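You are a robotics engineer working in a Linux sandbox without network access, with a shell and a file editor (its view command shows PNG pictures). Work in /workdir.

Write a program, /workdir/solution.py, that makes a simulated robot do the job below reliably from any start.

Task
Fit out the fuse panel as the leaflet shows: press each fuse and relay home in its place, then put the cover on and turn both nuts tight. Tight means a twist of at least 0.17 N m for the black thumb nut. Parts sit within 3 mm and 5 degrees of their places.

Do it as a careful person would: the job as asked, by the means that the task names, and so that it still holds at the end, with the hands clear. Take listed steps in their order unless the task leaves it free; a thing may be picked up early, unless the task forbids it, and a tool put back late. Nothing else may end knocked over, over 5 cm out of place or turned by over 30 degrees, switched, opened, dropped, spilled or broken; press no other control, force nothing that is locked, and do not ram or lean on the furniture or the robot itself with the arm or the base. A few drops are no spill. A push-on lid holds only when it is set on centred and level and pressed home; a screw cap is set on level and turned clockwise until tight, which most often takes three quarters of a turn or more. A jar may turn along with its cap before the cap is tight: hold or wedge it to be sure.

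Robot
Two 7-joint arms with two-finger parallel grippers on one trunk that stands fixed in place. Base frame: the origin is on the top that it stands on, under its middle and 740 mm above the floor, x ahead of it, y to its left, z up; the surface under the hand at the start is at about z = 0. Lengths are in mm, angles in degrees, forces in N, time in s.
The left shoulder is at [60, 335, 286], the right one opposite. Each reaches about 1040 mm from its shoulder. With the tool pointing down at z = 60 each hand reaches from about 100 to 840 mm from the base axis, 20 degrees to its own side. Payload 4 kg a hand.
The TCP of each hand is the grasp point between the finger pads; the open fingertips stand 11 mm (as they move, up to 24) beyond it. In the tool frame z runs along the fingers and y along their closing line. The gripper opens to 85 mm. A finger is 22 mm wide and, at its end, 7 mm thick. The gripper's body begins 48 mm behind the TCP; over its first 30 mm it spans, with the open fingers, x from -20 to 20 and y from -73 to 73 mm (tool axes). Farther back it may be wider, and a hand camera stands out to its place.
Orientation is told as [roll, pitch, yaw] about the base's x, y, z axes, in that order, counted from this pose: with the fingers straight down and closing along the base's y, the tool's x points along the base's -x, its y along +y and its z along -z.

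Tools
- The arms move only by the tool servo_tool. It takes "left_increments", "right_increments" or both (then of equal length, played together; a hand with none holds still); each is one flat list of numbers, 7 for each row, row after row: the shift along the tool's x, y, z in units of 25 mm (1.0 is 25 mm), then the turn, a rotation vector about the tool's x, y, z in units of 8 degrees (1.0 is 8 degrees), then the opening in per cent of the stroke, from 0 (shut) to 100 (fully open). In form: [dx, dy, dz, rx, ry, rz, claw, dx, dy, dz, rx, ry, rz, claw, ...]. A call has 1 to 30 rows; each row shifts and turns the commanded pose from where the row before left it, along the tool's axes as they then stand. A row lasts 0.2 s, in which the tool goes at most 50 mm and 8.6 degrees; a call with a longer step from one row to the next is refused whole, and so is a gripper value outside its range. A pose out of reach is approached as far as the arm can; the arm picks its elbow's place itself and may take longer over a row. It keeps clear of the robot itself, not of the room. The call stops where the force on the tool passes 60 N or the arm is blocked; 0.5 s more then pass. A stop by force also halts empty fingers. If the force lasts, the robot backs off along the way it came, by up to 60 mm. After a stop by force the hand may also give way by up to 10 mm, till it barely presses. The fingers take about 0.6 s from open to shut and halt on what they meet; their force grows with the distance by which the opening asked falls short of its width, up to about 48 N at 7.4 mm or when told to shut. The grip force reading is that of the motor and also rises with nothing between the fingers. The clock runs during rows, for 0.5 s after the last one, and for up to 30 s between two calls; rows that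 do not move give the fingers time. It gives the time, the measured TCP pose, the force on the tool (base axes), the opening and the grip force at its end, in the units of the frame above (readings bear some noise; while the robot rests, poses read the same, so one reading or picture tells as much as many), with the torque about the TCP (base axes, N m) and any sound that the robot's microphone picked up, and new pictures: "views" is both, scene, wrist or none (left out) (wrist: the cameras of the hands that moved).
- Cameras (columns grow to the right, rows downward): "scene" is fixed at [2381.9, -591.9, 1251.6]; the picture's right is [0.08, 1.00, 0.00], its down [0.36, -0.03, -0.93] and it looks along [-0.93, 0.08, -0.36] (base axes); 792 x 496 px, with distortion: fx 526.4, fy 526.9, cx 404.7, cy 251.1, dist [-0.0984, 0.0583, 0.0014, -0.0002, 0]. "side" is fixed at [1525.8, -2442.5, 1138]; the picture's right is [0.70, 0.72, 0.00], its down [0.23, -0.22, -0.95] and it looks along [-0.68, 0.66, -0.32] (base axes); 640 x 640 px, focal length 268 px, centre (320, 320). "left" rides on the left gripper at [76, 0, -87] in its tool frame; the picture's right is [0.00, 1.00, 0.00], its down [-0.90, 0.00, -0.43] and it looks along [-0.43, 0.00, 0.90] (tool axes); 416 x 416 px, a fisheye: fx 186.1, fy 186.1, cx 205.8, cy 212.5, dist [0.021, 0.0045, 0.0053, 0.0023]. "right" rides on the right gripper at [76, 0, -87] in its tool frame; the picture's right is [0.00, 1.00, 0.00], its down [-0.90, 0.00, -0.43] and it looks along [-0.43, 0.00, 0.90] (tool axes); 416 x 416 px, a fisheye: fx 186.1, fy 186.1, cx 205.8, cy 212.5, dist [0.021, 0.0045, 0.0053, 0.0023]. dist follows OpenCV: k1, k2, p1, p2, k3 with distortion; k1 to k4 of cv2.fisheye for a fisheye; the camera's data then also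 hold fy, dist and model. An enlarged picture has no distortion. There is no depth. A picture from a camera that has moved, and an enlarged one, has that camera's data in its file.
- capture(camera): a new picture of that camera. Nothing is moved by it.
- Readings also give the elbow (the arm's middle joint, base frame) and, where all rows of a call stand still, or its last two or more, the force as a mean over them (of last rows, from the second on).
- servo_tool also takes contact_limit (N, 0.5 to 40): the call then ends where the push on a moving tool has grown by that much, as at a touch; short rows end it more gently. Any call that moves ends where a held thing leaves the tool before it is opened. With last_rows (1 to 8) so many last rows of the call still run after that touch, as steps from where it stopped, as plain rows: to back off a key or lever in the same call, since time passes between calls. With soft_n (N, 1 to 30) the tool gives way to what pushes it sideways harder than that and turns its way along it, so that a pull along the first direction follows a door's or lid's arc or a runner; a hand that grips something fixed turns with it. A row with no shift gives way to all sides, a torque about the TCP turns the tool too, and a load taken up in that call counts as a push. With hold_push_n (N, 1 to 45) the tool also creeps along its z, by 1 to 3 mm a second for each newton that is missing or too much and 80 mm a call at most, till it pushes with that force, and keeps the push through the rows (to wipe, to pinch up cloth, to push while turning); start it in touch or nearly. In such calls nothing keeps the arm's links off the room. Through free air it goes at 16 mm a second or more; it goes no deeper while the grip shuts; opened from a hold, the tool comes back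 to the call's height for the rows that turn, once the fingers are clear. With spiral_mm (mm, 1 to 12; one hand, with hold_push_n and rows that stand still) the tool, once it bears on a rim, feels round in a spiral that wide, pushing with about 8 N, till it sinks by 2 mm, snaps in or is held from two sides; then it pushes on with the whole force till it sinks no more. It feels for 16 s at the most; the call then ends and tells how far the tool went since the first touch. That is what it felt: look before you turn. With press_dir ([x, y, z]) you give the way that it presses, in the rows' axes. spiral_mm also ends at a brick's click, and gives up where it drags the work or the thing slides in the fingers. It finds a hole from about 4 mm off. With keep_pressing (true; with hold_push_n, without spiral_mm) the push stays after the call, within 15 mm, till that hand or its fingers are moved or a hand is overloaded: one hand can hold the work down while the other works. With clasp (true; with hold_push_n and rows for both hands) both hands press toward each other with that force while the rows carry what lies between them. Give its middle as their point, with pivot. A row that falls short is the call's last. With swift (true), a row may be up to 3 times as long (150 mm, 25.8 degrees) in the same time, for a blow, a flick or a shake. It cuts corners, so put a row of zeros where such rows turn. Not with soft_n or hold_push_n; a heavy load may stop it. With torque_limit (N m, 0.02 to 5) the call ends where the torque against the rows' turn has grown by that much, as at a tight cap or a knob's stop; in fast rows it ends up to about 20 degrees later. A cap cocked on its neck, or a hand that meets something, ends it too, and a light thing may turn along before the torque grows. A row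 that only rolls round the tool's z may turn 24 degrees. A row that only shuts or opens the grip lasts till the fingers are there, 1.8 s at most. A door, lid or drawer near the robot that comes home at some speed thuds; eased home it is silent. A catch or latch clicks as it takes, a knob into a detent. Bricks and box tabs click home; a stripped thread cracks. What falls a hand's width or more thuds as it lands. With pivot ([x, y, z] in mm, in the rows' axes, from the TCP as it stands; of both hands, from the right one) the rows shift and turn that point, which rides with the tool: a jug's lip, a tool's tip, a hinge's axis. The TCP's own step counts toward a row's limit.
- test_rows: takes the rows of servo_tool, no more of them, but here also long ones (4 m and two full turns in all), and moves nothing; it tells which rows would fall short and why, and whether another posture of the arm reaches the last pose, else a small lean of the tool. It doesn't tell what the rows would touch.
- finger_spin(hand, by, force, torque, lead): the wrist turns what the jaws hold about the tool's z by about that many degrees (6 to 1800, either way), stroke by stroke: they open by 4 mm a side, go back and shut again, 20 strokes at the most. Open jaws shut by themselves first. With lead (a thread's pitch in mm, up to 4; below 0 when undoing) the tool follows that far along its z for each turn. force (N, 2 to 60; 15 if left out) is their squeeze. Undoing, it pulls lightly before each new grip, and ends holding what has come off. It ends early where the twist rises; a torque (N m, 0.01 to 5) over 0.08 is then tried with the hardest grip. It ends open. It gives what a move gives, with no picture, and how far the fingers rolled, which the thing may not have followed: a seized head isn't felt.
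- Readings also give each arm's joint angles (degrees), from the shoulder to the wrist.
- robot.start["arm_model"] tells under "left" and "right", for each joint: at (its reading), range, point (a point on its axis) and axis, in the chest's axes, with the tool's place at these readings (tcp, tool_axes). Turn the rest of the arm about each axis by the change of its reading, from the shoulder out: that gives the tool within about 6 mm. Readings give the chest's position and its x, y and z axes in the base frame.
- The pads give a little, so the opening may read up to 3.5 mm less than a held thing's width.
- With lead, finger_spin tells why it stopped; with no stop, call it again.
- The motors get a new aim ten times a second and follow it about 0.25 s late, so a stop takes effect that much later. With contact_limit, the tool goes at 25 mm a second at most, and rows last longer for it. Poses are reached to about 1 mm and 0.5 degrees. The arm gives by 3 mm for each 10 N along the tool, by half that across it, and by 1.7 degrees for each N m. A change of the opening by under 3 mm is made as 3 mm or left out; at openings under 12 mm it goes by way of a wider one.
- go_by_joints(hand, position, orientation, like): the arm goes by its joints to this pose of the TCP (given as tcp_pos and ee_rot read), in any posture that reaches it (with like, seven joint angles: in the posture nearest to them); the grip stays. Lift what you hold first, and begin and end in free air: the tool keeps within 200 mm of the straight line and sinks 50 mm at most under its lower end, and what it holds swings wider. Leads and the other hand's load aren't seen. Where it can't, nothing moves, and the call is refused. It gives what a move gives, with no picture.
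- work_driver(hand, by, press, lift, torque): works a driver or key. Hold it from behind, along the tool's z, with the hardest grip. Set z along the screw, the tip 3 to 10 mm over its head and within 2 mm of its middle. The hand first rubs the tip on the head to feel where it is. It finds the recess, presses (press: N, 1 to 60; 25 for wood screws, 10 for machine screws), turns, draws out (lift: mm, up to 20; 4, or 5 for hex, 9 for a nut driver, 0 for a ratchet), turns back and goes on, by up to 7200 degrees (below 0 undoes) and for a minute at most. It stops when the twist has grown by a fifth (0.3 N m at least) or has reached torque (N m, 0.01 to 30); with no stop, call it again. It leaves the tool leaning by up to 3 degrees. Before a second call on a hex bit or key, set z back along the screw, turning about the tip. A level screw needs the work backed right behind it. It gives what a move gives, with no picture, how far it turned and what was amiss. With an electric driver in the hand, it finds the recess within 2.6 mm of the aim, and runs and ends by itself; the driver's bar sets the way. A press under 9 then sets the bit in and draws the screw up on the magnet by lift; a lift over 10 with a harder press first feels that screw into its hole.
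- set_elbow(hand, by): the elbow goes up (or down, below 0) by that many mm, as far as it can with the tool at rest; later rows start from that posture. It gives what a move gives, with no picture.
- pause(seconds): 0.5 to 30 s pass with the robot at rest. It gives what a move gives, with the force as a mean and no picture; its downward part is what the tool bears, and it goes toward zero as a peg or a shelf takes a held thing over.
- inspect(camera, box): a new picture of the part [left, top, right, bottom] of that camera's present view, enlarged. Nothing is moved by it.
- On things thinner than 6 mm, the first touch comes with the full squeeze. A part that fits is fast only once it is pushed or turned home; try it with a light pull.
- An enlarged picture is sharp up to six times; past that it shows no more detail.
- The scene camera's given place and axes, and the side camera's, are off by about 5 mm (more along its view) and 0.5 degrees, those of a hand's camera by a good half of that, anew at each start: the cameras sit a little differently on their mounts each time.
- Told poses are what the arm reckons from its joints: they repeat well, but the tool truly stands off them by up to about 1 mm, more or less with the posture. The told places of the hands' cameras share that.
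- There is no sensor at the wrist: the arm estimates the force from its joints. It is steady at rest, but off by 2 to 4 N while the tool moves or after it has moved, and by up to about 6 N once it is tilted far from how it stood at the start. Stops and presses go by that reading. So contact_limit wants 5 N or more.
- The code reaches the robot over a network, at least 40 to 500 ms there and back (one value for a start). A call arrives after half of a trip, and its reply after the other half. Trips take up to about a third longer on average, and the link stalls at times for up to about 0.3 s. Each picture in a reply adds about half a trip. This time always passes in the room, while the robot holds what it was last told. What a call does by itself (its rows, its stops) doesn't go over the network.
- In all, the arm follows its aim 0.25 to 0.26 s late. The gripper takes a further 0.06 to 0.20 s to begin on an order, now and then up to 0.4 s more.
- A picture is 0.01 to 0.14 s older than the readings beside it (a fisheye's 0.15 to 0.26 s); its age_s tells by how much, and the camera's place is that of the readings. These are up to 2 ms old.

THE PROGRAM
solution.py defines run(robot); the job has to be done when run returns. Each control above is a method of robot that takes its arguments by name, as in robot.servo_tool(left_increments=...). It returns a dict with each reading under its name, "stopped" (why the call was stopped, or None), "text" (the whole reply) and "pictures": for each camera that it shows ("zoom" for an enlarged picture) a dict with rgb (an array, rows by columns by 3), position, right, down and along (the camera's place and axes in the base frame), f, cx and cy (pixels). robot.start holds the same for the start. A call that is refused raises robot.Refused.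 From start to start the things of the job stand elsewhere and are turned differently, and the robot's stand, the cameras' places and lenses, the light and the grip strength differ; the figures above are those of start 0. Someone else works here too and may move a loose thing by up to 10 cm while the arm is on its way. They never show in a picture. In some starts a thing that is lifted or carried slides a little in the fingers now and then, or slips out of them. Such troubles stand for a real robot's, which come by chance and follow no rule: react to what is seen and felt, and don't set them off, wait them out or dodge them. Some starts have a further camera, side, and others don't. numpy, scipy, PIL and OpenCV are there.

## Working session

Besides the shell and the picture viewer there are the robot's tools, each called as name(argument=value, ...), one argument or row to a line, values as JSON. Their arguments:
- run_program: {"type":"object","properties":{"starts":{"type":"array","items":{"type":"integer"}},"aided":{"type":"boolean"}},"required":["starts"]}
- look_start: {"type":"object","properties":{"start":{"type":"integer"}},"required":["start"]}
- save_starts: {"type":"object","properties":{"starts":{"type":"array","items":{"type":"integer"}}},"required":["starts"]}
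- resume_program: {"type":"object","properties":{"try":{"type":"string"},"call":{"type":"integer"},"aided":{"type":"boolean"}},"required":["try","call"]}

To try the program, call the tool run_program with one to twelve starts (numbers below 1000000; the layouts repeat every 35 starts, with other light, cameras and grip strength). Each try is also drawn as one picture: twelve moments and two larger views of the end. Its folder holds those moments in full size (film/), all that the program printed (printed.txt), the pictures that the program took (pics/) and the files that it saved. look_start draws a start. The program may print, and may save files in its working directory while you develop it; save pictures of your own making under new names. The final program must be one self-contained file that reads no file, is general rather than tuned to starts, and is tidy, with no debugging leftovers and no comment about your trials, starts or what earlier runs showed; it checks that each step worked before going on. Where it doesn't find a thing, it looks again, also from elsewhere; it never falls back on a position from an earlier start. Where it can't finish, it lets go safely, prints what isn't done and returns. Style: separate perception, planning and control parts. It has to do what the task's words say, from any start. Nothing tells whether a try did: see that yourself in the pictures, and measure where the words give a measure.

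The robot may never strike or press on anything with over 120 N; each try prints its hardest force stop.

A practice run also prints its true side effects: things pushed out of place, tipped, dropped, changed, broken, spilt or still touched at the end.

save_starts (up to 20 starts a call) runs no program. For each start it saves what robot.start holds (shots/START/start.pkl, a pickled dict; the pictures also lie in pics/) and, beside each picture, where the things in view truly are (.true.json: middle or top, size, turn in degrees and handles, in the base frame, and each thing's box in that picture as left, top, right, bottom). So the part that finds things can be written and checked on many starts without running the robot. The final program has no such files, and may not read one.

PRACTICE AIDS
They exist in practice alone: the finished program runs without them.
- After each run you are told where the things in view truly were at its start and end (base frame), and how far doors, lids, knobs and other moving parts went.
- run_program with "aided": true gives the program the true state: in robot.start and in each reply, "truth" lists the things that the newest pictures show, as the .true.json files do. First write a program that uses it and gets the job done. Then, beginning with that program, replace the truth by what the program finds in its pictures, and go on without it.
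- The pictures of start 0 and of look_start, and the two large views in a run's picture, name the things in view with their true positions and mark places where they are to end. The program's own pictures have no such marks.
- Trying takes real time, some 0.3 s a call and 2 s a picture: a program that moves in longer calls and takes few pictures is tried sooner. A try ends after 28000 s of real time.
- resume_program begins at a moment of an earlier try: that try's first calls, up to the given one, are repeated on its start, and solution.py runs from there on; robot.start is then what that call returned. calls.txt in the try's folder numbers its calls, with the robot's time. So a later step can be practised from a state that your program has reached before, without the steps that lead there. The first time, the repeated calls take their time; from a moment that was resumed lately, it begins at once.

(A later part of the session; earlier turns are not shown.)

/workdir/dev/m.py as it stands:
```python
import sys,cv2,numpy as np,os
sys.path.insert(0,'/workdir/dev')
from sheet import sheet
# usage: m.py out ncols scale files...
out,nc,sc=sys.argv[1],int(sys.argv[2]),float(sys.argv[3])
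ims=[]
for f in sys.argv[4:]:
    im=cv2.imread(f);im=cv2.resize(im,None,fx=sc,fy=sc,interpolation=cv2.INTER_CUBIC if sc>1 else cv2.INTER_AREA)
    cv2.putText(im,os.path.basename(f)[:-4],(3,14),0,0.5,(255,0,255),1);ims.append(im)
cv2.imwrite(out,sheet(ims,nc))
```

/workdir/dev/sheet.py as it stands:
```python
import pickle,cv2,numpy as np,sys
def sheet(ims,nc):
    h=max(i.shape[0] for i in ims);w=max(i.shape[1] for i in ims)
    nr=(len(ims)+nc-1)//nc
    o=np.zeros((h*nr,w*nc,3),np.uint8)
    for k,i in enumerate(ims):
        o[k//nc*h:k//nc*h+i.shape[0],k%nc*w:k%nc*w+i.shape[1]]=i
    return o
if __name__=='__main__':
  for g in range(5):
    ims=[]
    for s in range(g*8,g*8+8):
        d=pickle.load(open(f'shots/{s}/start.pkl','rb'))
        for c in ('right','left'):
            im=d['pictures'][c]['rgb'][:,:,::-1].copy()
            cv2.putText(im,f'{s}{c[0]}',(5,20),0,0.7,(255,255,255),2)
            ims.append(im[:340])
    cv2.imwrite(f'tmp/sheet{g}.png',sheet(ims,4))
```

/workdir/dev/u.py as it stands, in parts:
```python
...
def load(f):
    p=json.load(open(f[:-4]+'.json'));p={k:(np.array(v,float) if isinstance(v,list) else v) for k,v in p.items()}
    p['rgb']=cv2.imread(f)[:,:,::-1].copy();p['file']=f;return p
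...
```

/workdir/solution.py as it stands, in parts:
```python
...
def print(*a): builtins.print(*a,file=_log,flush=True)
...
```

View /workdir/tmp/a.png

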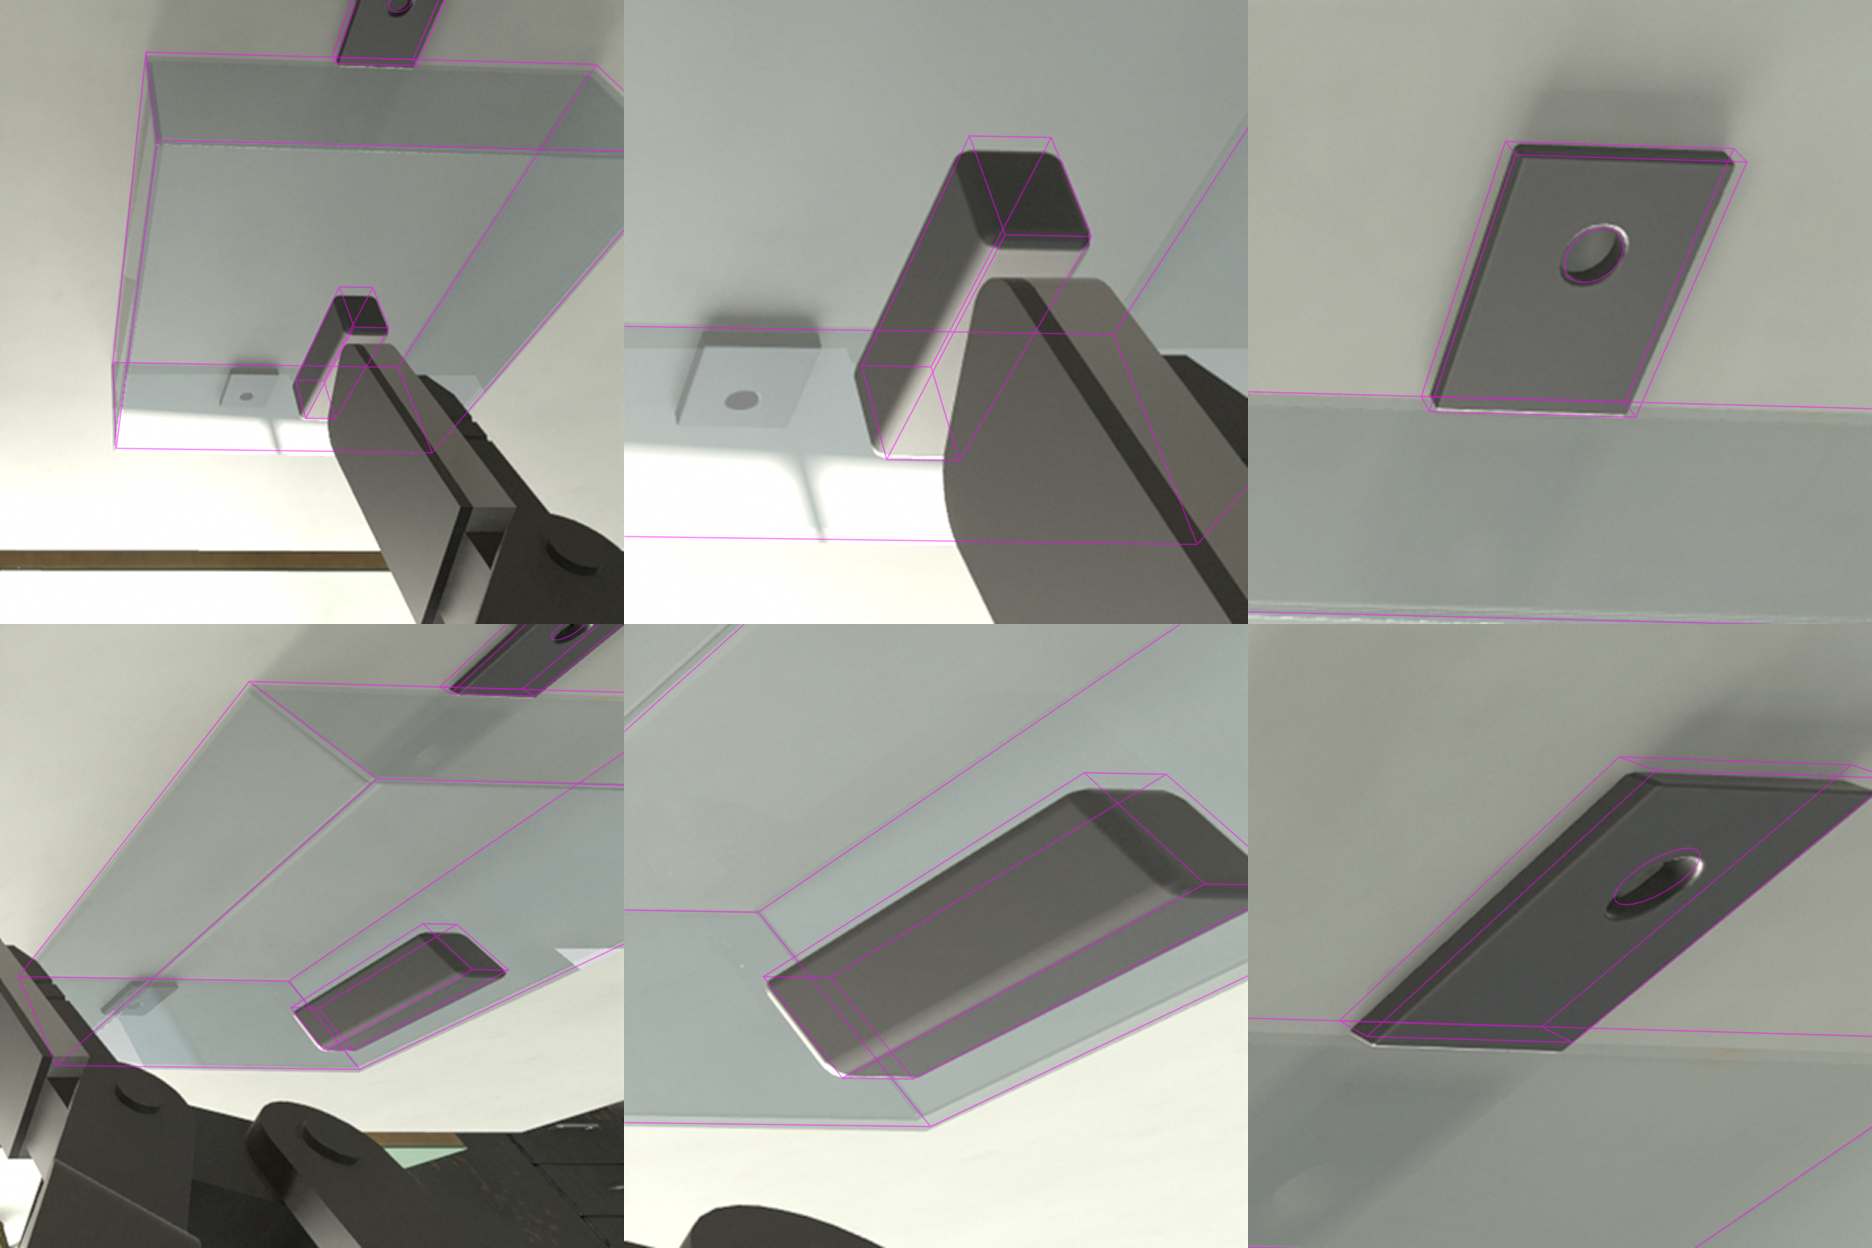

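```bash
cd /workdir
mkdir -p dev/src && cat > dev/src/a_head.py <<'E'
"""Fit out the fuse panel: relays, fuses, cover and thumb nuts, in the leaflet's order.

The parts lie on their sides, so one hand picks a part from above and passes it to the other, which
takes it by its head and presses it home. Lengths are in mm, angles in degrees, poses are 4x4
matrices in the base frame unless a name says otherwise.
"""
import itertools
from dataclasses import dataclass, field

import cv2
import numpy as np
from scipy import ndimage
from scipy.optimize import least_squares
from scipy.spatial.transform import Rotation

# ======================================================================================
# Geometry
# ======================================================================================

X, Y, Z = np.eye(3)
DOWN = np.diag([-1.0, 1.0, -1.0])


def unit(v):
    return v / np.maximum(np.linalg.norm(v, axis=-1, keepdims=True), 1e-9)


def turn(axis, degrees):
    """Rotation matrix (or a stack of them) about a unit axis."""
    return Rotation.from_rotvec(np.multiply.outer(degrees, axis), degrees=True).as_matrix()


def rotvec(R):
    return Rotation.from_matrix(R).as_rotvec(degrees=True)


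def swing(a, b):
    """The shortest rotation that takes direction a to direction b."""
    return turn(unit(np.cross(a, b)), angle_between(a, b))


def angle_between(a, b):
    return np.degrees(np.arccos(np.clip(np.sum(unit(a) * unit(b), axis=-1), -1, 1)))


def heading(v):
    return np.degrees(np.arctan2(v[1], v[0]))


def pose(p=(0, 0, 0), R=np.eye(3)):
    """Pose (or a stack of them) from positions and rotations."""
    p, R = np.asarray(p, float), np.asarray(R, float)
    T = np.zeros(np.broadcast_shapes(p.shape[:-1], R.shape[:-2]) + (4, 4))
    T[..., :3, :3], T[..., :3, 3], T[..., 3, 3] = R, p, 1
    return T


def inverse(T):
    return np.linalg.inv(T)


def place(T, points):
    """Points given in the frame T (or in each of a stack), seen from outside."""
    points = np.asarray(points, float)
    moved = points @ np.swapaxes(T[..., :3, :3], -1, -2)
    return moved + (T[..., :3, 3] if points.ndim == 1 else T[..., None, :3, 3])


def shifted(T, by):
    return pose(T[..., :3, 3] + by, T[..., :3, :3])


def at_height(T, z):
    return shifted(T, (z - T[2, 3]) * Z)


def nudged(T, step):
    """T shifted by step[:3] and turned about its own origin by the rotation vector step[3:]."""
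    R = Rotation.from_rotvec(step[..., 3:], degrees=True).as_matrix()
    return pose(T[..., :3, 3] + step[..., :3], R @ T[..., :3, :3])


def difference(T, start):
    """The step for which nudged(start, step) is T."""
    return np.r_[T[:3, 3] - start[:3, 3], rotvec(T[:3, :3] @ start[:3, :3].T)]


def apart(A, B):
    """Distance and angle between two poses."""
    step = difference(A, B)
    return np.linalg.norm(step[:3]), np.linalg.norm(step[3:])


def tool_axes(yaw, pointing=-Z):
    """Tool orientation: fingers down, turned by yaw, then leant to point the given way."""
    return swing(-Z, np.asarray(pointing, float)) @ turn(Z, yaw) @ DOWN


def grid(*axes):
    return np.stack(np.meshgrid(*axes, indexing="ij"), -1).reshape(-1, len(axes)).astype(float)


E
cat > dev/exp_motion.py <<'E'
class Kinematics:
    def __init__(self, model, chest):
        self.rest = np.array(model["at"], float)
        self.low, self.high = np.array(model["range"], float).T
        self.points = place(chest, model["point"])
        self.axes = unit(np.array(model["axis"], float) @ chest[:3, :3].T)
        self.tool = chest @ pose(model["tcp"], Rotation.from_matrix(np.transpose(model["tool_axes"])).as_matrix())
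    def forward(self, q):
        turns = Rotation.from_rotvec(self.axes * (q - self.rest)[:, None], degrees=True).as_matrix()
        R, p, points, axes = np.eye(3), np.zeros(3), [], []
        for point, axis, own in zip(self.points, self.axes, turns):
            points.append(R @ point + p)
            axes.append(R @ axis)
            R = R @ own
            p = points[-1] - R @ point
        return pose(p, R) @ self.tool, np.array(points), np.array(axes)
    def follow(self, q, path):
        out=[]
        for goal in path:
            for _ in range(3):
                T, points, axes = self.forward(q)
                J = np.vstack([np.radians(np.cross(axes, T[:3, 3] - points)).T, 5 * axes.T])
                e = difference(goal, T) * [1, 1, 1, 5, 5, 5]
                q = q + J.T @ np.linalg.solve(J @ J.T + 0.05 * np.eye(6), e)
            out.append(q)
        return np.array(out)
import pickle,time,builtins
_log=open('log.txt','w')
np.set_printoptions(precision=2,suppress=True,linewidth=200)
def log(*a): builtins.print(*a,file=_log,flush=True)
def cam_R(p): return np.array([p['right'],p['down'],p['along']],float)
def fish_px(lens,xy):
    xy=np.atleast_2d(xy).astype(float);r=np.maximum(np.hypot(*xy.T),1e-9);t=np.arctan(r);k=lens['dist']
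    td=t*(1+k[0]*t**2+k[1]*t**4+k[2]*t**6+k[3]*t**8)
    return xy*(td/r)[:,None]*[lens['f'],lens['fy']]+[lens['cx'],lens['cy']]
def fish_xy(lens,px):
    q=(np.atleast_2d(px)-[lens['cx'],lens['cy']])/[lens['f'],lens['fy']];td=np.maximum(np.hypot(*q.T),1e-9);t=td.copy();k=lens['dist']
    for _ in range(8): t=td/(1+k[0]*t**2+k[1]*t**4+k[2]*t**6+k[3]*t**8)
    return q*(np.tan(np.minimum(t,1.5))/td)[:,None]
def box_for(lens,c,half):
    def res(v):
        q=fish_xy(lens,v[:2]+v[2]*np.array([[-1,-1],[1,-1],[1,1],[-1,1],[0,-1],[0,1],[1,0],[-1,0]]));lo,hi=q.min(0),q.max(0)
        return [*((lo+hi)/2-c),(hi-lo).max()/2-half]
    v=least_squares(res,[*fish_px(lens,c)[0],10.]).x
    return [int(round(x)) for x in np.clip([v[0]-v[2],v[1]-v[2],v[0]+v[2],v[1]+v[2]],0,416)]
def tip(w):
    return 24.3-57.15+np.sqrt(57.15**2-(w/2-5.4)**2)
class Arm:
    def __init__(s,robot,h):
        s.r=robot;s.h=h;s.w=85;st=robot.start
        s.kin=Kinematics(st['arm_model'][h],pose(st['chest position'],np.transpose(st['chest axes'])));s.read(st)
    def read(s,r):
        s.last=r;s.T=pose(r[s.h+'_tcp_pos'],Rotation.from_euler('xyz',r[s.h+'_ee_rot'],degrees=True).as_matrix()@DOWN)
        s.q=np.array(r[s.h+'_joint angles']);s.F=np.array(r[s.h+'_force']);s.width=r[s.h+'_grip_width']
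    def path(s,G,step):
        R0,R1=s.T[:3,:3],G[:3,:3];sw=swing(R0[:,2],R1[:,2]);tw=rotvec((sw@R0).T@R1)[2];sv=rotvec(sw);best=None
        for t in (tw,tw-360*np.sign(tw)):
            n=int(max(1,np.ceil(apart(G,s.T)[0]/step),np.ceil(np.hypot(t,np.linalg.norm(sv))/8.3)))
            u=np.arange(1,n+1)/n
            P=pose(s.T[:3,3]+u[:,None]*(G-s.T)[:3,3],turn(sv,u)@R0@turn(Z,u*t));Q=s.kin.follow(s.q,P)
            over=max(0,np.abs(Q[:,6]).max()-170)
            if best is None or over<best[0]: best=(over,P,Q)
            if over==0:break
        return best[1:]
    def rows(s,P):
        out=[];T=s.T
        for G in P:
            D=inverse(T)@G;out.append([*(D[:3,3]/25),*(rotvec(D[:3,:3])/8),s.w/85*100]);T=G
        return out
    def send(s,rows,**kw):
        for i in range(0,len(rows),30):
            s.read(s.r.servo_tool(**{s.h+'_increments':[float(x) for r in rows[i:i+30] for x in r]},**kw))
            ex=[l for l in s.last['text'].split('\n') if not l.startswith(('left_','right_','chest','t:'))]
            if ex: log('   TEXT',ex)
            if s.last['stopped']: log('   STOP',s.last['stopped']);break
    def move(s,G,w=None,step=45,**kw):
        if w is not None:s.w=w
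        P,Q=s.path(G,step);s.send(s.rows(P),**kw)
        log(s.h,'t',s.last['t'],'to',G[:3,3],'err',difference(s.T,G),'F',s.F,'w',s.width,*(('q',s.q.round(),'dq',(s.q-Q[-1]).round()) if len(P)>2 else ()))
    def fine(s,G,n=3):
        for _ in range(n):
            s.move(G)
            if apart(s.T,G)[0]<.2:break
    def grip(s,w):
        s.w=w;s.send([[0]*6+[w/85*100]]);log(s.h,'t',s.last['t'],'grip',w,s.width,s.last[s.h+'_finger_force'],'F',s.F,s.T[:3,3])
    def shot(s,name,pt,half):
        st=s.r.start;lens=st['pictures'][s.h];T0=pose(st[s.h+'_tcp_pos'],Rotation.from_euler('xyz',st[s.h+'_ee_rot'],degrees=True).as_matrix()@DOWN)
        q=place(inverse(s.T@inverse(T0)@pose(lens['position'],cam_R(lens).T)),pt)
        r=s.r.inspect(camera=s.h,box=box_for(lens,q[:2]/q[2],half/q[2]));p=r['pictures']['zoom'];p['T']=s.T
        cv2.imwrite(name+'.png',p['rgb'][:,:,::-1]);pickle.dump(p,open(name+'.pkl','wb'))
        tr=r.get('truth') or []
        if isinstance(tr,dict): tr=tr.get('things',tr)
        log('   shot',name,[(t['name'],t['centre'],t['yaw'],t['tilt']) for t in tr if np.linalg.norm(np.array(t['centre'])-pt)<40])
E
cat dev/src/a_head.py dev/exp_motion.py > solution.py; cat >> solution.py <<'E'
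def run(robot):
    L=Arm(robot,'left');R=Arm(robot,'right');t0=time.time()
    PAN=pose([579.85,-40.04,0],turn(Z,-.2))
    G=pose([450,-250,200],DOWN)
    for i in range(5): R.move(G)
    for d in (.3,.3,-.3,-.3,.6,-.6): G=shifted(G,[d,0,0]);R.move(G)
    for k,(c,yaw,slot,flip) in enumerate((([552,90],-111,(-70,0),0),([300,128],-53,(-42,0),1))):
        L.move(pose([c[0]+76,c[1],120],DOWN),w=45);L.shot(f'a{k}0',[*c,4],35)
        rgb=pickle.load(open(f'a{k}0.pkl','rb'));m=cv2.cvtColor(rgb['rgb'],cv2.COLOR_RGB2HSV)[...,1]>130
        v,u=np.nonzero(m);d=np.c_[(u-rgb['cx'])/rgb['f'],(v-rgb['cy'])/rgb['f'],u*0+1]@cam_R(rgb);P=rgb['position']+d*((8-rgb['position'][2])/d[:,2:])
        (x,y),(w,h),a=cv2.minAreaRect(P[:,:2].astype(np.float32));a=a if w<h else a+90
        ax=turn(Z,a)@X
        if ax@[(0,1,0),(0,-1,0)][k]<0: ax=-ax
        body=np.r_[c,4.45]-6.35*ax;log('part',x,y,body,heading(ax))
        part=pose(body,np.c_[np.cross(Z,ax),Z,ax])
        G=pose([*body[:2],tip(29)+1],tool_axes(heading(ax)+180*(1-flip)))
        L.move(shifted(G,30*Z),w=40);L.fine(shifted(G,15*Z));L.move(G,contact_limit=8);L.grip(0)
        held=inverse(L.T)@part;held[1,3]=0
        L.move(shifted(G,100*Z));L.shot(f'a{k}1',(L.T@held)[:3,3],30)
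        zb=unit(np.array([0,1,-1.]));H=pose([420,-80,130],np.c_[np.cross([0,.7071,.7071],zb),[0,.7071,.7071],zb]);H[:3,:3]=Rotation.from_matrix(H[:3,:3]).as_matrix()
        inB=pose([0,0,tip(9)-16+10.8]);GB=H@inverse(inB)
        R.move(GB@pose([0,0,-70]),w=28)
        L.fine(H@inverse(held));R.shot(f'a{k}2',H[:3,3],50)
        R.fine(GB@pose([0,0,-22]));R.move(GB,contact_limit=8);L.shot(f'a{k}3',H[:3,3],40)
        R.grip(0);L.grip(45);L.move(L.T@pose([0,0,-50]));L.shot(f'a{k}4',H[:3,3],40)
        R.shot(f'a{k}5',H[:3,3],25)
        L.move(pose([350,200,330],tool_axes(90)))
        S=PAN@pose([*slot,24+10.8],tool_axes(-90))@inverse(inB)
        R.move(shifted(S,60*Z));R.fine(shifted(S,16*Z),4);R.shot(f'a{k}6',(R.T@inB)[:3,3]-8*Z,28)
        for z in (11,8,5,2,0,-2,-4,-6,-8):
            R.move(shifted(S,z*Z))
            if R.F[2]>35:break
        R.shot(f'a{k}7',(R.T@inB)[:3,3],28)
        R.send([[0]*7]*8,hold_push_n=40);log(difference(R.T,S),R.F)
        R.grip(15);R.move(shifted(S,50*Z));R.shot(f'a{k}8',(S@inB)[:3,3],35)
        R.move(pose([420,-280,200],tool_axes(0)));log('real',time.time()-t0)
E
```

```text
(no output)
```

run_program(
  starts=[0],
  aided=true,
)

```text
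start 0: the program ran to its end; ended at 120 s after 105 calls; force stops 0; side effects: none; picture: runs/010_start0/film.png
truly, at the start (base frame, mm): panel cover middle [872.0, -7.0, 34.0], turned -2.0 degrees; yellow blade fuse middle [171.0, 46.0, 4.0], turned 63.0 degrees; yellow blade fuse middle [131.0, -98.0, 4.0], turned 5.0 degrees; yellow blade fuse middle [379.0, 81.0, 4.0], turned -53.0 degrees; yellow blade fuse middle [552.0, 90.0, 4.0], turned -111.0 degrees; green blade fuse middle [313.0, -218.0, 4.0], turned -127.0 degrees; green blade fuse middle [435.0, 51.0, 4.0], turned -5.0 degrees; green blade fuse middle [218.0, 105.0, 4.0], turned -25.0 degrees; orange blade fuse middle [470.0, 12.0, 8.0], turned -180.0 degrees; orange blade fuse middle [300.0, 128.0, 4.0], turned -53.0 degrees; red blade fuse middle [580.0, -250.0, 4.0], turned 2.0 degrees; blue blade fuse middle [545.0, -171.0, 4.0], turned -37.0 degrees; blue blade fuse middle [463.0, 134.0, 4.0], turned 12.0 degrees; brown relay middle [495.0, -261.0, 14.0], turned -140.0 degrees; white relay middle [231.0, 177.0, 14.0], turned -53.0 degrees; black relay middle [258.0, -229.0, 14.0], turned 95.0 degrees
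truly, at the end (base frame, mm): panel cover middle [872.0, -7.0, 34.0], turned -2.0 degrees; yellow blade fuse middle [171.0, 46.0, 4.0], turned 63.0 degrees; yellow blade fuse middle [131.0, -98.0, 4.0], turned 5.0 degrees; yellow blade fuse middle [379.0, 81.0, 4.0], turned -53.0 degrees; yellow blade fuse middle [510.0, -40.0, 28.0], turned 0.0 degrees; green blade fuse middle [313.0, -218.0, 4.0], turned -127.0 degrees; green blade fuse middle [435.0, 51.0, 4.0], turned -5.0 degrees; green blade fuse middle [218.0, 105.0, 4.0], turned -25.0 degrees; orange blade fuse middle [470.0, 12.0, 8.0], turned -180.0 degrees; orange blade fuse middle [538.0, -40.0, 28.0], turned 0.0 degrees; red blade fuse middle [580.0, -250.0, 4.0], turned 2.0 degrees; blue blade fuse middle [545.0, -171.0, 4.0], turned -37.0 degrees; blue blade fuse middle [463.0, 134.0, 4.0], turned 12.0 degrees; brown relay middle [495.0, -261.0, 14.0], turned -140.0 degrees; white relay middle [231.0, 177.0, 14.0], turned -53.0 degrees; black relay middle [258.0, -229.0, 14.0], turned 95.0 degrees
```

```bash
cd /workdir && d=$(ls -d runs/*|tail -1); sed 's/  */ /g; s/\. / /g' $d/log.txt | cut -c1-230; python3 dev/m.py tmp/a.png 6 .75 $d/a??.png
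```

```text
 TEXT ["right joints allow a turn about the tool's z of: [360.0, -80.0]"]
right t 1.4 to [ 450 -250 200.] err [-0.8 -0.3 0 -0 -0.1 -0.1] F [1.2 0.1 0.1] w 85.3 q [-30 32 -62 104 31 64 137.] dq [-0 -0 0 0 -0 -0 -0.]
 TEXT ["right joints allow a turn about the tool's z of: [360.0, -80.0]"]
right t 2.2 to [ 450 -250 200.] err [ 0.4 -0.4 0 -0 -0.1 -0.1] F [1.2 0.4 0.1] w 85.3
 TEXT ["right joints allow a turn about the tool's z of: [360.0, -80.0]"]
right t 3.0 to [ 450 -250 200.] err [ 0.4 0.7 0.1 -0 -0.1 -0.1] F [1.1 0.4 0.4] w 85.3
 TEXT ["right joints allow a turn about the tool's z of: [360.0, -70.0]"]
right t 3.8 to [ 450 -250 200.] err [ 0.5 -0.4 0.1 0.1 0.4 0.4] F [0.8 0.6 0.7] w 85.3
 TEXT ["right joints allow a turn about the tool's z of: [360.0, -80.0]"]
right t 4.6 to [ 450 -250 200.] err [-1.1 -0.3 0.1 -0 -0.1 -0.1] F [0.4 0.6 0.9] w 85.3
 TEXT ["right joints allow a turn about the tool's z of: [360.0, -80.0]"]
right t 5.4 to [ 450.3 -250 200 ] err [ 0.4 0.7 0 -0 -0.1 -0.1] F [0.2 0.6 0.8] w 85.3
 TEXT ["right joints allow a turn about the tool's z of: [360.0, -80.0]"]
right t 6.2 to [ 450.6 -250 200 ] err [-0.1 -0.4 0.1 -0 -0.1 -0.1] F [0.1 0.5 0.7] w 85.3
 TEXT ["right joints allow a turn about the tool's z of: [360.0, -80.0]"]
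right t 7.0 to [ 450.3 -250 200 ] err [ 0.2 0.6 -0.1 -0 -0.1 -0.1] F [0.2 0.3 0.6] w 85.3
 TEXT ["right joints allow a turn about the tool's z of: [360.0, -70.0]"]
right t 7.9 to [ 450 -250 200.] err [ 0.5 -0.4 0 0.1 0.4 0.4] F [0.1 0.5 1.2] w 85.3
 TEXT ["right joints allow a turn about the tool's z of: [360.0, -80.0]"]
right t 8.7 to [ 450.6 -250 200 ] err [-0.4 -0.4 -0.1 -0 -0.1 -0.1] F [0.5 0.6 0.9] w 85.3
 TEXT ["right joints allow a turn about the tool's z of: [360.0, -80.0]"]
right t 9.5 to [ 450 -250 200.] err [ 0.7 0.6 -0.4 -0 -0.1 -0.1] F [0.5 0.2 0.7] w 85.3
 TEXT ["left joints allow a turn about the tool's z of: [40.0, -360.0]"]
left t 12.5 to [628 90 120.] err [0.1 1 1.1 0 0 0.1] F [ 0.7 -0.6 -1.1] w 45.2 q [ 11 54 -28 61 24 70 143.] dq [-0 -0 -0 -0 0 0 -0.]
 shot a00 [('yellow blade fuse', [552.0, 90.0, 4.0], -111.0, 90)]
part 550.3018798828125 85.55425262451172 [549.78 84.05 4.45] 69.54576873779297
 TEXT ["left joints allow a turn about the tool's z of: [300.0, -130.0]"]
 TEXT ["left joints allow a turn about the tool's z of: [310.0, -120.0]"]
left t 20.9 to [549.78 84.05 54.57] err [-0.18 -0.75 0.33 -0.13 -0.06 0.15] F [ 1.5 0.1 -1 ] w 40.3 q [ 45 50 33 84 -31 54 -73.] dq [ 0 -0 0 0 -0 -0 0.]
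 TEXT ["left joints allow a turn about the tool's z of: [310.0, -120.0]"]
left t 21.8 to [549.78 84.05 39.57] err [ 0.62 0.65 0.53 0.32 -0.01 0.05] F [ 1 0.7 -0.6] w 40.3
 TEXT ["left joints allow a turn about the tool's z of: [310.0, -120.0]"]
left t 22.6 to [549.78 84.05 39.57] err [ 0.62 -0.95 -0.57 -0.19 0.07 0.05] F [ 1.2 0.7 -0.8] w 40.3
 TEXT ["left joints allow a turn about the tool's z of: [310.0, -120.0]"]
left t 23.4 to [549.78 84.05 39.57] err [-0.08 0.15 0.73 -0.22 -0.02 0.05] F [ 0.9 1 -1.2] w 40.3
 TEXT ["left joints allow a turn about the tool's z of: [310.0, -120.0]"]
left t 24.6 to [549.78 84.05 24.57] err [-1.08 0.45 -0.57 0.13 0.06 -0.25] F [ 0.8 0.1 -0.4] w 40.3
 TEXT ["left joints allow a turn about the tool's z of: [310.0, -120.0]"]
left t 25.9 grip 0 28.9 47.6 F [ 0.9 0 -0.1] [548.7 84.5 24.4]
 TEXT ["left joints allow a turn about the tool's z of: [310.0, -120.0]"]
left t 27.2 to [549.78 84.05 124.57] err [ 0.42 -0.35 0.23 0.13 0.06 -0.25] F [ 0.9 0.3 -1 ] w 28.9 q [ 46 45 36 81 -28 63 -75.] dq [ 0 0 1 -0 -0 0 1.]
 shot a01 [('yellow blade fuse', [553.0, 90.0, 105.0], -160.0, 90)]
 TEXT ["right joints allow a turn about the tool's z of: [360.0, -70.0]"]
right t 29.2 to [ 420 -143 193.] err [-0.2 -0.2 0.4 -0.4 0.1 -0.1] F [2 0.5 1.9] w 28.9 q [-52 55 -80 118 18 35 153.] dq [ 0 -0 -0 -0 1 0 -1.]
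 TEXT ["left joints allow a turn about the tool's z of: [360.0, -130.0]"]
left t 31.1 to [420.03 -65.87 144.08] err [ 0.37 -0.73 -0.48 0.2 -0.04 0.09] F [-0.6 -1.3 -2.8] w 28.9 q [ 26 35 -0 114 -81 40 -46.] dq [ -7 -0 -10 -0 3 -6 -1.]
 TEXT ["left joints allow a turn about the tool's z of: [360.0, -130.0]"]
left t 31.9 to [420.03 -65.87 144.08] err [ 0.37 0.37 0.62 -0.4 -0.04 0.19] F [-1.3 -0.5 -2 ] w 28.9
 TEXT ["left joints allow a turn about the tool's z of: [360.0, -130.0]"]
left t 32.7 to [420.03 -65.87 144.08] err [-0.23 -0.13 -0.88 0.1 -0.04 0.09] F [-1 0.2 -2.1] w 28.9
 shot a02 [('yellow blade fuse', [419.0, -76.0, 124.0], 90.0, 45)]
 TEXT ["right joints allow a turn about the tool's z of: [360.0, -70.0]"]
right t 33.9 to [ 420 -109.06 159.06] err [-0.5 0.56 -0.66 0.1 0.1 0.4 ] F [1.6 2.2 1.8] w 28.9
 TEXT ["right joints allow a turn about the tool's z of: [360.0, -70.0]"]
right t 34.7 to [ 420 -109.06 159.06] err [ 0.3 -0.74 0.44 0 0.1 -0.1 ] F [1.3 1.8 1.2] w 28.9
 TEXT ["right joints allow a turn about the tool's z of: [360.0, -70.0]"]
right t 35.5 to [ 420 -109.06 159.06] err [-0.8 0.36 0.44 0 0.1 -0.1 ] F [1.5 1.5 1.6] w 28.9
 TEXT ["right joints allow a turn about the tool's z of: [360.0, -70.0]"]
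right t 37.0 to [420 -93.5 143.5] err [ 0.6 -0.4 -0.9 -0 -0.4 -0.1] F [ 0.8 -0.4 2.9] w 28.9
 shot a03 [('yellow blade fuse', [419.0, -76.0, 125.0], 90.0, 45)]
 TEXT ["right joints allow a turn about the tool's z of: [360.0, -70.0]"]
right t 38.4 grip 0 8.8 47.4 F [1 0.2 2.3] [420.6 -93.4 142.6]
 TEXT ["left joints allow a turn about the tool's z of: [360.0, -130.0]"]
left t 39.4 grip 45 44.7 0.1 F [-0.2 0 -1.8] [419.6 -66.3 143.5]
 TEXT ["left joints allow a turn about the tool's z of: [360.0, -120.0]"]
left t 40.6 to [419.52 -31.07 178.98] err [ 0.78 1.17 -0.18 0 0 0 ] F [-1.8 -2.1 -1.6] w 44.7
 shot a04 [('yellow blade fuse', [419.0, -76.0, 125.0], 90.0, 45)]
 shot a05 [('yellow blade fuse', [419.0, -76.0, 125.0], 90.0, 45)]
 TEXT ["left joints allow a turn about the tool's z of: [110.0, -240.0]"]
left t 46.1 to [350 200 330.] err [ 0.6 -0.5 0.9 0 0 -0.4] F [ 0.2 -0.8 -0.6] w 44.7 q [ 20 2 -4 100 0 78 66.] dq [-2 0 -2 -0 0 0 0.]
 TEXT ["right joints allow a turn about the tool's z of: [270.0, -160.0]"]
right t 49.4 to [509.85 -39.8 113.89] err [ 0.15 0.1 0.81 -0.1 0.2 -0 ] F [1 0 1.] w 8.8 q [ 26 42 -11 83 9 56 50.] dq [-0 0 -1 -0 0 1 -0.]
 TEXT ["right joints allow a turn about the tool's z of: [280.0, -160.0]"]
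right t 50.2 to [509.85 -39.8 69.89] err [-0.25 0.8 0.61 0.1 -0.1 0.1 ] F [ 0.3 -0.6 -0.7] w 8.8
 TEXT ["right joints allow a turn about the tool's z of: [280.0, -160.0]"]
right t 51.0 to [509.85 -39.8 69.89] err [ 0.45 -0.3 -0.69 0.1 -0 0.1 ] F [ 0.8 -0.7 -0.4] w 8.8
 TEXT ["right joints allow a turn about the tool's z of: [270.0, -160.0]"]
right t 51.8 to [509.85 -39.8 69.89] err [-0.55 -0.4 -0.29 0.1 -0 0.1 ] F [ 0.4 -0.8 0.2] w 8.8
 TEXT ["right joints allow a turn about the tool's z of: [270.0, -160.0]"]
right t 52.6 to [509.85 -39.8 69.89] err [-0.65 -0.5 -0.39 0.1 0.1 0.1 ] F [ 0.3 -0.8 0.2] w 8.8
 shot a06 [('yellow blade fuse', [509.0, -39.0, 44.0], 0.0, 0)]
 TEXT ["right joints allow a turn about the tool's z of: [270.0, -160.0]"]
right t 53.6 to [509.85 -39.8 64.89] err [ 1.15 0.6 0.71 -0.5 0.1 -0.4 ] F [-0.1 -1.1 1.2] w 8.8
 TEXT ["right joints allow a turn about the tool's z of: [280.0, -160.0]"]
right t 54.4 to [509.85 -39.8 61.89] err [ 0.55 -0.5 3.11 -0 -0.1 0 ] F [ 0 -1.8 5.5] w 8.8
 TEXT ["right joints allow a turn about the tool's z of: [280.0, -160.0]"]
right t 55.2 to [509.85 -39.8 58.89] err [ 0.05 -1.5 1.31 0.1 -0.2 -0 ] F [-1.4 -4.3 9.1] w 8.8
 TEXT ["right joints allow a turn about the tool's z of: [280.0, -160.0]"]
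right t 56.0 to [509.85 -39.8 55.89] err [ 0.15 -1.5 3.21 -0.1 -0.1 0 ] F [-3.7 -6.7 16.2] w 8.8
 TEXT ["right joints allow a turn about the tool's z of: [280.0, -160.0]"]
right t 56.9 to [509.85 -39.8 53.89] err [ 0.15 -1.1 4.51 -0.4 -0.2 -0.1 ] F [ -4.9 -10.9 23.7] w 8.8
 TEXT ["right joints allow a turn about the tool's z of: [280.0, -160.0]", 'heard: snap']
right t 57.7 to [509.85 -39.8 51.89] err [ 0.45 -1.2 1.61 0 0.3 -0.1 ] F [ -6.3 -13 27.1] w 8.8
 TEXT ["right joints allow a turn about the tool's z of: [280.0, -160.0]"]
right t 58.5 to [509.85 -39.8 49.89] err [ 0.25 -1.2 3.51 0 0 -0 ] F [ -7.8 -15.6 34.3] w 8.8
 TEXT ["right joints allow a turn about the tool's z of: [280.0, -160.0]"]
right t 59.3 to [509.85 -39.8 47.89] err [ 0.25 -1.2 5.51 0 0 0.1 ] F [-11 -19.3 44.1] w 8.8
 shot a07 [('yellow blade fuse', [510.0, -40.0, 28.0], 0.0, 0)]
 TEXT ["right joints allow a turn about the tool's z of: [280.0, -160.0]"]
[ 0.25 -1.2 -0.49 0 0 0.1 ] [ -9.4 -18.2 38.6]
 TEXT ["right joints allow a turn about the tool's z of: [280.0, -160.0]"]
right t 63.6 grip 15 14.3 0.1 F [-0.1 0.4 0.3] [510 -41.1 53.4]
 TEXT ["right joints allow a turn about the tool's z of: [270.0, -160.0]"]
right t 64.7 to [509.85 -39.8 103.89] err [ -2.45 7.8 -19.89 0.7 0.1 0.1 ] F [ 1 -0.2 1.4] w 14.3
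 shot a08 [('yellow blade fuse', [510.0, -40.0, 28.0], 0.0, 0)]
 TEXT ["right joints allow a turn about the tool's z of: [360.0, -80.0]"]
right t 67.8 to [ 420 -280 200.] err [ 0.2 0 -1.1 0.2 0.1 0.2] F [ 2.2 -0.5 1.4] w 14.3 q [-29 22 -48 110 19 57 152.] dq [-4 2 -6 -0 3 1 -3.]
real 57.04936647415161
 TEXT ["left joints allow a turn about the tool's z of: [100.0, -360.0]"]
left t 70.6 to [376 128 120.] err [ 0.7 -0.7 -0.7 0.3 0.3 0.1] F [ 0.2 -0.3 -1.4] w 44.7 q [ 19 26 -19 115 12 42 135.] dq [-1 1 -2 -1 1 1 -1.]
 shot a10 [('orange blade fuse', [300.0, 128.0, 4.0], -53.0, 90)]
part 296.0127258300781 132.85739135742188 [296.19 133.08 4.45] -53.161918640136705
 TEXT ["left joints allow a turn about the tool's z of: [60.0, -360.0]"]
left t 72.8 to [296.19 133.08 54.57] err [-0.99 0.92 -0.47 -0.14 0.02 -0.04] F [-0.5 0.3 -0.7] w 39.5 q [ 19 31 -27 131 34 24 159.] dq [-1 0 -2 0 2 0 -2.]
 TEXT ["left joints allow a turn about the tool's z of: [50.0, -360.0]"]
left t 73.6 to [296.19 133.08 39.57] err [ 0.71 -0.58 0.13 -0.14 0.02 0.06] F [ 0.1 0.3 -1.1] w 39.5
 TEXT ["left joints allow a turn about the tool's z of: [50.0, -360.0]"]
left t 74.4 to [296.19 133.08 39.57] err [ 0.81 0.82 0.33 -0.08 -0.06 0.06] F [-0.2 -0.2 -0.9] w 39.5
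 TEXT ["left joints allow a turn about the tool's z of: [60.0, -360.0]"]
left t 75.2 to [296.19 133.08 39.57] err [-0.39 -0.28 0.33 -0.08 -0.06 0.06] F [-0.5 0.5 -0.9] w 39.5
 TEXT ["left joints allow a turn about the tool's z of: [60.0, -360.0]"]
left t 76.5 to [296.19 133.08 24.57] err [ 0.01 -0.08 -0.37 0.44 0.08 0.06] F [1.3 0 0.2] w 39.5
 TEXT ["left joints allow a turn about the tool's z of: [60.0, -360.0]"]
left t 77.5 grip 0 29.1 47.7 F [1.2 0.5 0.5] [296.3 132.8 24.3]
 TEXT ["left joints allow a turn about the tool's z of: [70.0, -360.0]"]
left t 78.7 to [296.19 133.08 124.57] err [-1.39 0.82 0.03 -0.06 0.08 0.06] F [ 0.7 0.4 -1.1] w 29.1 q [ 2 25 -49 126 29 41 163.] dq [-6 2 -8 0 6 2 -6.]
 shot a11 [('orange blade fuse', [299.0, 128.0, 105.0], 84.0, 90)]
 TEXT ["right joints allow a turn about the tool's z of: [360.0, -70.0]"]
right t 80.7 to [ 420 -143 193.] err [ 0.5 0.5 0.5 -0.2 -0.1 -0.1] F [1.4 0.6 0.7] w 28.3 q [-52 53 -77 118 13 34 158.] dq [ -3 7 -10 -0 19 0 -19.]
 TEXT ["left joints allow a turn about the tool's z of: [180.0, -310.0]"]
left t 85.1 to [420.11 -65.76 143.83] err [ 2.49 -0.04 0.27 -0.1 -0.04 -0.03] F [ 0.5 -0.9 -2.1] w 29.1 q [ -7 46 -49 113 -33 13 97.] dq [-0 0 -0 -0 1 0 -1.]
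 TEXT ["left joints allow a turn about the tool's z of: [180.0, -310.0]"]
left t 86.0 to [420.11 -65.76 143.83] err [-1.21 0.16 0.17 -0.1 -0.18 0.51] F [ 0.2 -0.7 -0.8] w 29.1
 TEXT ["left joints allow a turn about the tool's z of: [180.0, -310.0]"]
left t 86.8 to [420.11 -65.76 143.83] err [ 0.09 0.26 0.07 -0.1 -0.11 -0.06] F [-0.6 -1 -0.8] w 29.1
 shot a12 [('orange blade fuse', [420.0, -75.0, 126.0], 90.0, 45)]
 TEXT ["right joints allow a turn about the tool's z of: [360.0, -70.0]"]
right t 88.1 to [ 420 -109.06 159.06] err [-0.5 0.06 -0.36 -0.2 0 0 ] F [0.7 1.6 0.7] w 28.3
 TEXT ["right joints allow a turn about the tool's z of: [360.0, -70.0]"]
right t 88.9 to [ 420 -109.06 159.06] err [ 0.5 -0.44 -0.46 0.3 0 0 ] F [1 1.5 0.8] w 28.3
 TEXT ["right joints allow a turn about the tool's z of: [360.0, -70.0]"]
right t 89.7 to [ 420 -109.06 159.06] err [-0.2 -0.34 0.64 -0.2 0 -0.1 ] F [1.1 2.4 1.1] w 28.3
 TEXT ["right joints allow a turn about the tool's z of: [360.0, -70.0]"]
right t 91.3 to [420 -93.5 143.5] err [-0.3 0.5 -0.4 0.3 0 0 ] F [2.6 0.9 1.7] w 28.3
 shot a13 [('orange blade fuse', [420.0, -75.0, 126.0], 90.0, 45)]
 TEXT ["right joints allow a turn about the tool's z of: [360.0, -70.0]"]
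right t 92.6 grip 0 8.8 48.4 F [2.5 0.5 2.3] [419.6 -93.1 143.2]
 TEXT ["left joints allow a turn about the tool's z of: [180.0, -310.0]"]
left t 93.7 grip 45 44.7 0.1 F [-0.9 -0.8 -1.1] [420.2 -65.5 143.9]
 TEXT ["left joints allow a turn about the tool's z of: [170.0, -300.0]"]
left t 94.9 to [420.43 -29.96 179.07] err [-0.03 0.06 0.33 0 0.28 -0.28] F [-1.7 -0.4 -1.8] w 44.7
 shot a14 [('orange blade fuse', [420.0, -75.0, 126.0], 90.0, 45)]
 shot a15 [('orange blade fuse', [420.0, -75.0, 126.0], 90.0, 45)]
 TEXT ["left joints allow a turn about the tool's z of: [110.0, -240.0]"]
left t 97.4 to [350 200 330.] err [ 0 -0.7 0.7 -0.1 -0 0.2] F [ 0.6 0 -1.1] w 44.7 q [ -4 3 -29 100 1 78 64.] dq [ 1 0 1 -0 -0 0 -0.]
 TEXT ["right joints allow a turn about the tool's z of: [270.0, -150.0]"]
right t 100.7 to [537.85 -39.89 113.89] err [ 0.35 0.09 0.01 -0.2 -0.1 -0.2 ] F [0.5 0.4 0.6] w 8.8 q [ 26 45 -10 78 9 59 52.] dq [-0 0 -0 0 0 0 -1.]
 TEXT ["right joints allow a turn about the tool's z of: [270.0, -150.0]"]
right t 101.6 to [537.85 -39.89 69.89] err [ 0.25 0.09 0.01 -0 0.2 0.4 ] F [ 1.3 -0.4 1.2] w 8.8
 TEXT ["right joints allow a turn about the tool's z of: [270.0, -150.0]"]
right t 102.4 to [537.85 -39.89 69.89] err [ 0.15 0.19 -0.19 0 0.3 -0.1 ] F [ 1.2 -0.2 1.5] w 8.8
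 TEXT ["right joints allow a turn about the tool's z of: [270.0, -150.0]"]
right t 103.2 to [537.85 -39.89 69.89] err [-0.05 -0.11 -0.19 -0 -0.3 -0.1 ] F [ 1.3 -0.3 1.2] w 8.8
 TEXT ["right joints allow a turn about the tool's z of: [270.0, -150.0]"]
right t 104.1 to [537.85 -39.89 69.89] err [-0.15 -0.11 -0.29 -0 -0.2 -0.1 ] F [ 1.4 -0.4 1.1] w 8.8
 shot a16 [('yellow blade fuse', [510.0, -40.0, 28.0], 0.0, 0), ('orange blade fuse', [538.0, -40.0, 45.0], 0.0, 0)]
 TEXT ["right joints allow a turn about the tool's z of: [270.0, -150.0]"]
right t 105.0 to [537.85 -39.89 64.89] err [-0.05 0.09 0.31 0 0.3 -0.1 ] F [ 1 -0.4 2.4] w 8.8
 TEXT ["right joints allow a turn about the tool's z of: [270.0, -150.0]"]
right t 105.9 to [537.85 -39.89 61.89] err [-0.15 -0.01 0.31 0 -0.3 0.4 ] F [ 1.6 -0.3 2.7] w 8.8
 TEXT ["right joints allow a turn about the tool's z of: [270.0, -150.0]"]
right t 106.7 to [537.85 -39.89 58.89] err [ 0.35 0.39 -0.09 0.1 0.3 -0.1 ] F [ 1.3 -0.5 2.5] w 8.8
 TEXT ["right joints allow a turn about the tool's z of: [270.0, -160.0]"]
right t 107.5 to [537.85 -39.89 55.89] err [ 0.05 0.09 0.11 -0 -0.2 -0.1 ] F [1.3 1.7 2.9] w 8.8
 TEXT ["right joints allow a turn about the tool's z of: [270.0, -150.0]"]
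right t 108.3 to [537.85 -39.89 53.89] err [-0.25 -0.21 -0.09 0.2 -0.3 -0.1 ] F [1.5 2.6 2.7] w 8.8
 TEXT ["right joints allow a turn about the tool's z of: [270.0, -150.0]"]
right t 109.1 to [537.85 -39.89 51.89] err [ 0.05 -0.01 1.41 -0.1 0.2 -0.1 ] F [1.2 2.1 5.2] w 8.8
 TEXT ["right joints allow a turn about the tool's z of: [270.0, -150.0]"]
right t 109.9 to [537.85 -39.89 49.89] err [ 0.55 -0.21 3.41 0.1 0.1 0.4 ] F [-1.1 0.1 10.6] w 8.8
 TEXT ["right joints allow a turn about the tool's z of: [270.0, -160.0]"]
right t 110.8 to [537.85 -39.89 47.89] err [ 0.45 -0.01 5.41 0 0 -0 ] F [-2.8 -1.7 19.5] w 8.8
 TEXT ["right joints allow a turn about the tool's z of: [270.0, -160.0]"]
right t 111.6 to [537.85 -39.89 45.89] err [ 0.45 -0.11 7.41 0.3 -0 -0 ] F [-7.2 -5.1 31.7] w 8.8
 shot a17 [('yellow blade fuse', [510.0, -40.0, 28.0], 0.0, 0), ('orange blade fuse', [538.0, -40.0, 28.0], 0.0, 0)]
 TEXT ["right joints allow a turn about the tool's z of: [270.0, -160.0]"]
[ 0.45 -0.01 -0.69 -0 -0.1 0 ] [-9.4 -6.3 38.9]
 TEXT ["right joints allow a turn about the tool's z of: [270.0, -150.0]"]
right t 115.6 grip 15 14.3 0.0 F [1.6 1 1.8] [538.3 -40.2 53 ]
 TEXT ["right joints allow a turn about the tool's z of: [270.0, -150.0]"]
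right t 116.7 to [537.85 -39.89 103.89] err [ -1.65 0.29 -21.99 -0 -0.1 0 ] F [1.3 0.9 0.8] w 14.3
 shot a18 [('yellow blade fuse', [510.0, -40.0, 28.0], 0.0, 0), ('orange blade fuse', [538.0, -40.0, 28.0], 0.0, 0)]
 TEXT ["right joints allow a turn about the tool's z of: [360.0, -80.0]"]
right t 119.6 to [ 420 -280 200.] err [-0.8 -0.2 0.1 0.1 0.1 -0.2] F [ 1 -0.5 0.5] w 14.3 q [-29 22 -48 110 19 57 152.] dq [-4 2 -6 -0 3 1 -3.]
real 103.60385727882385
```

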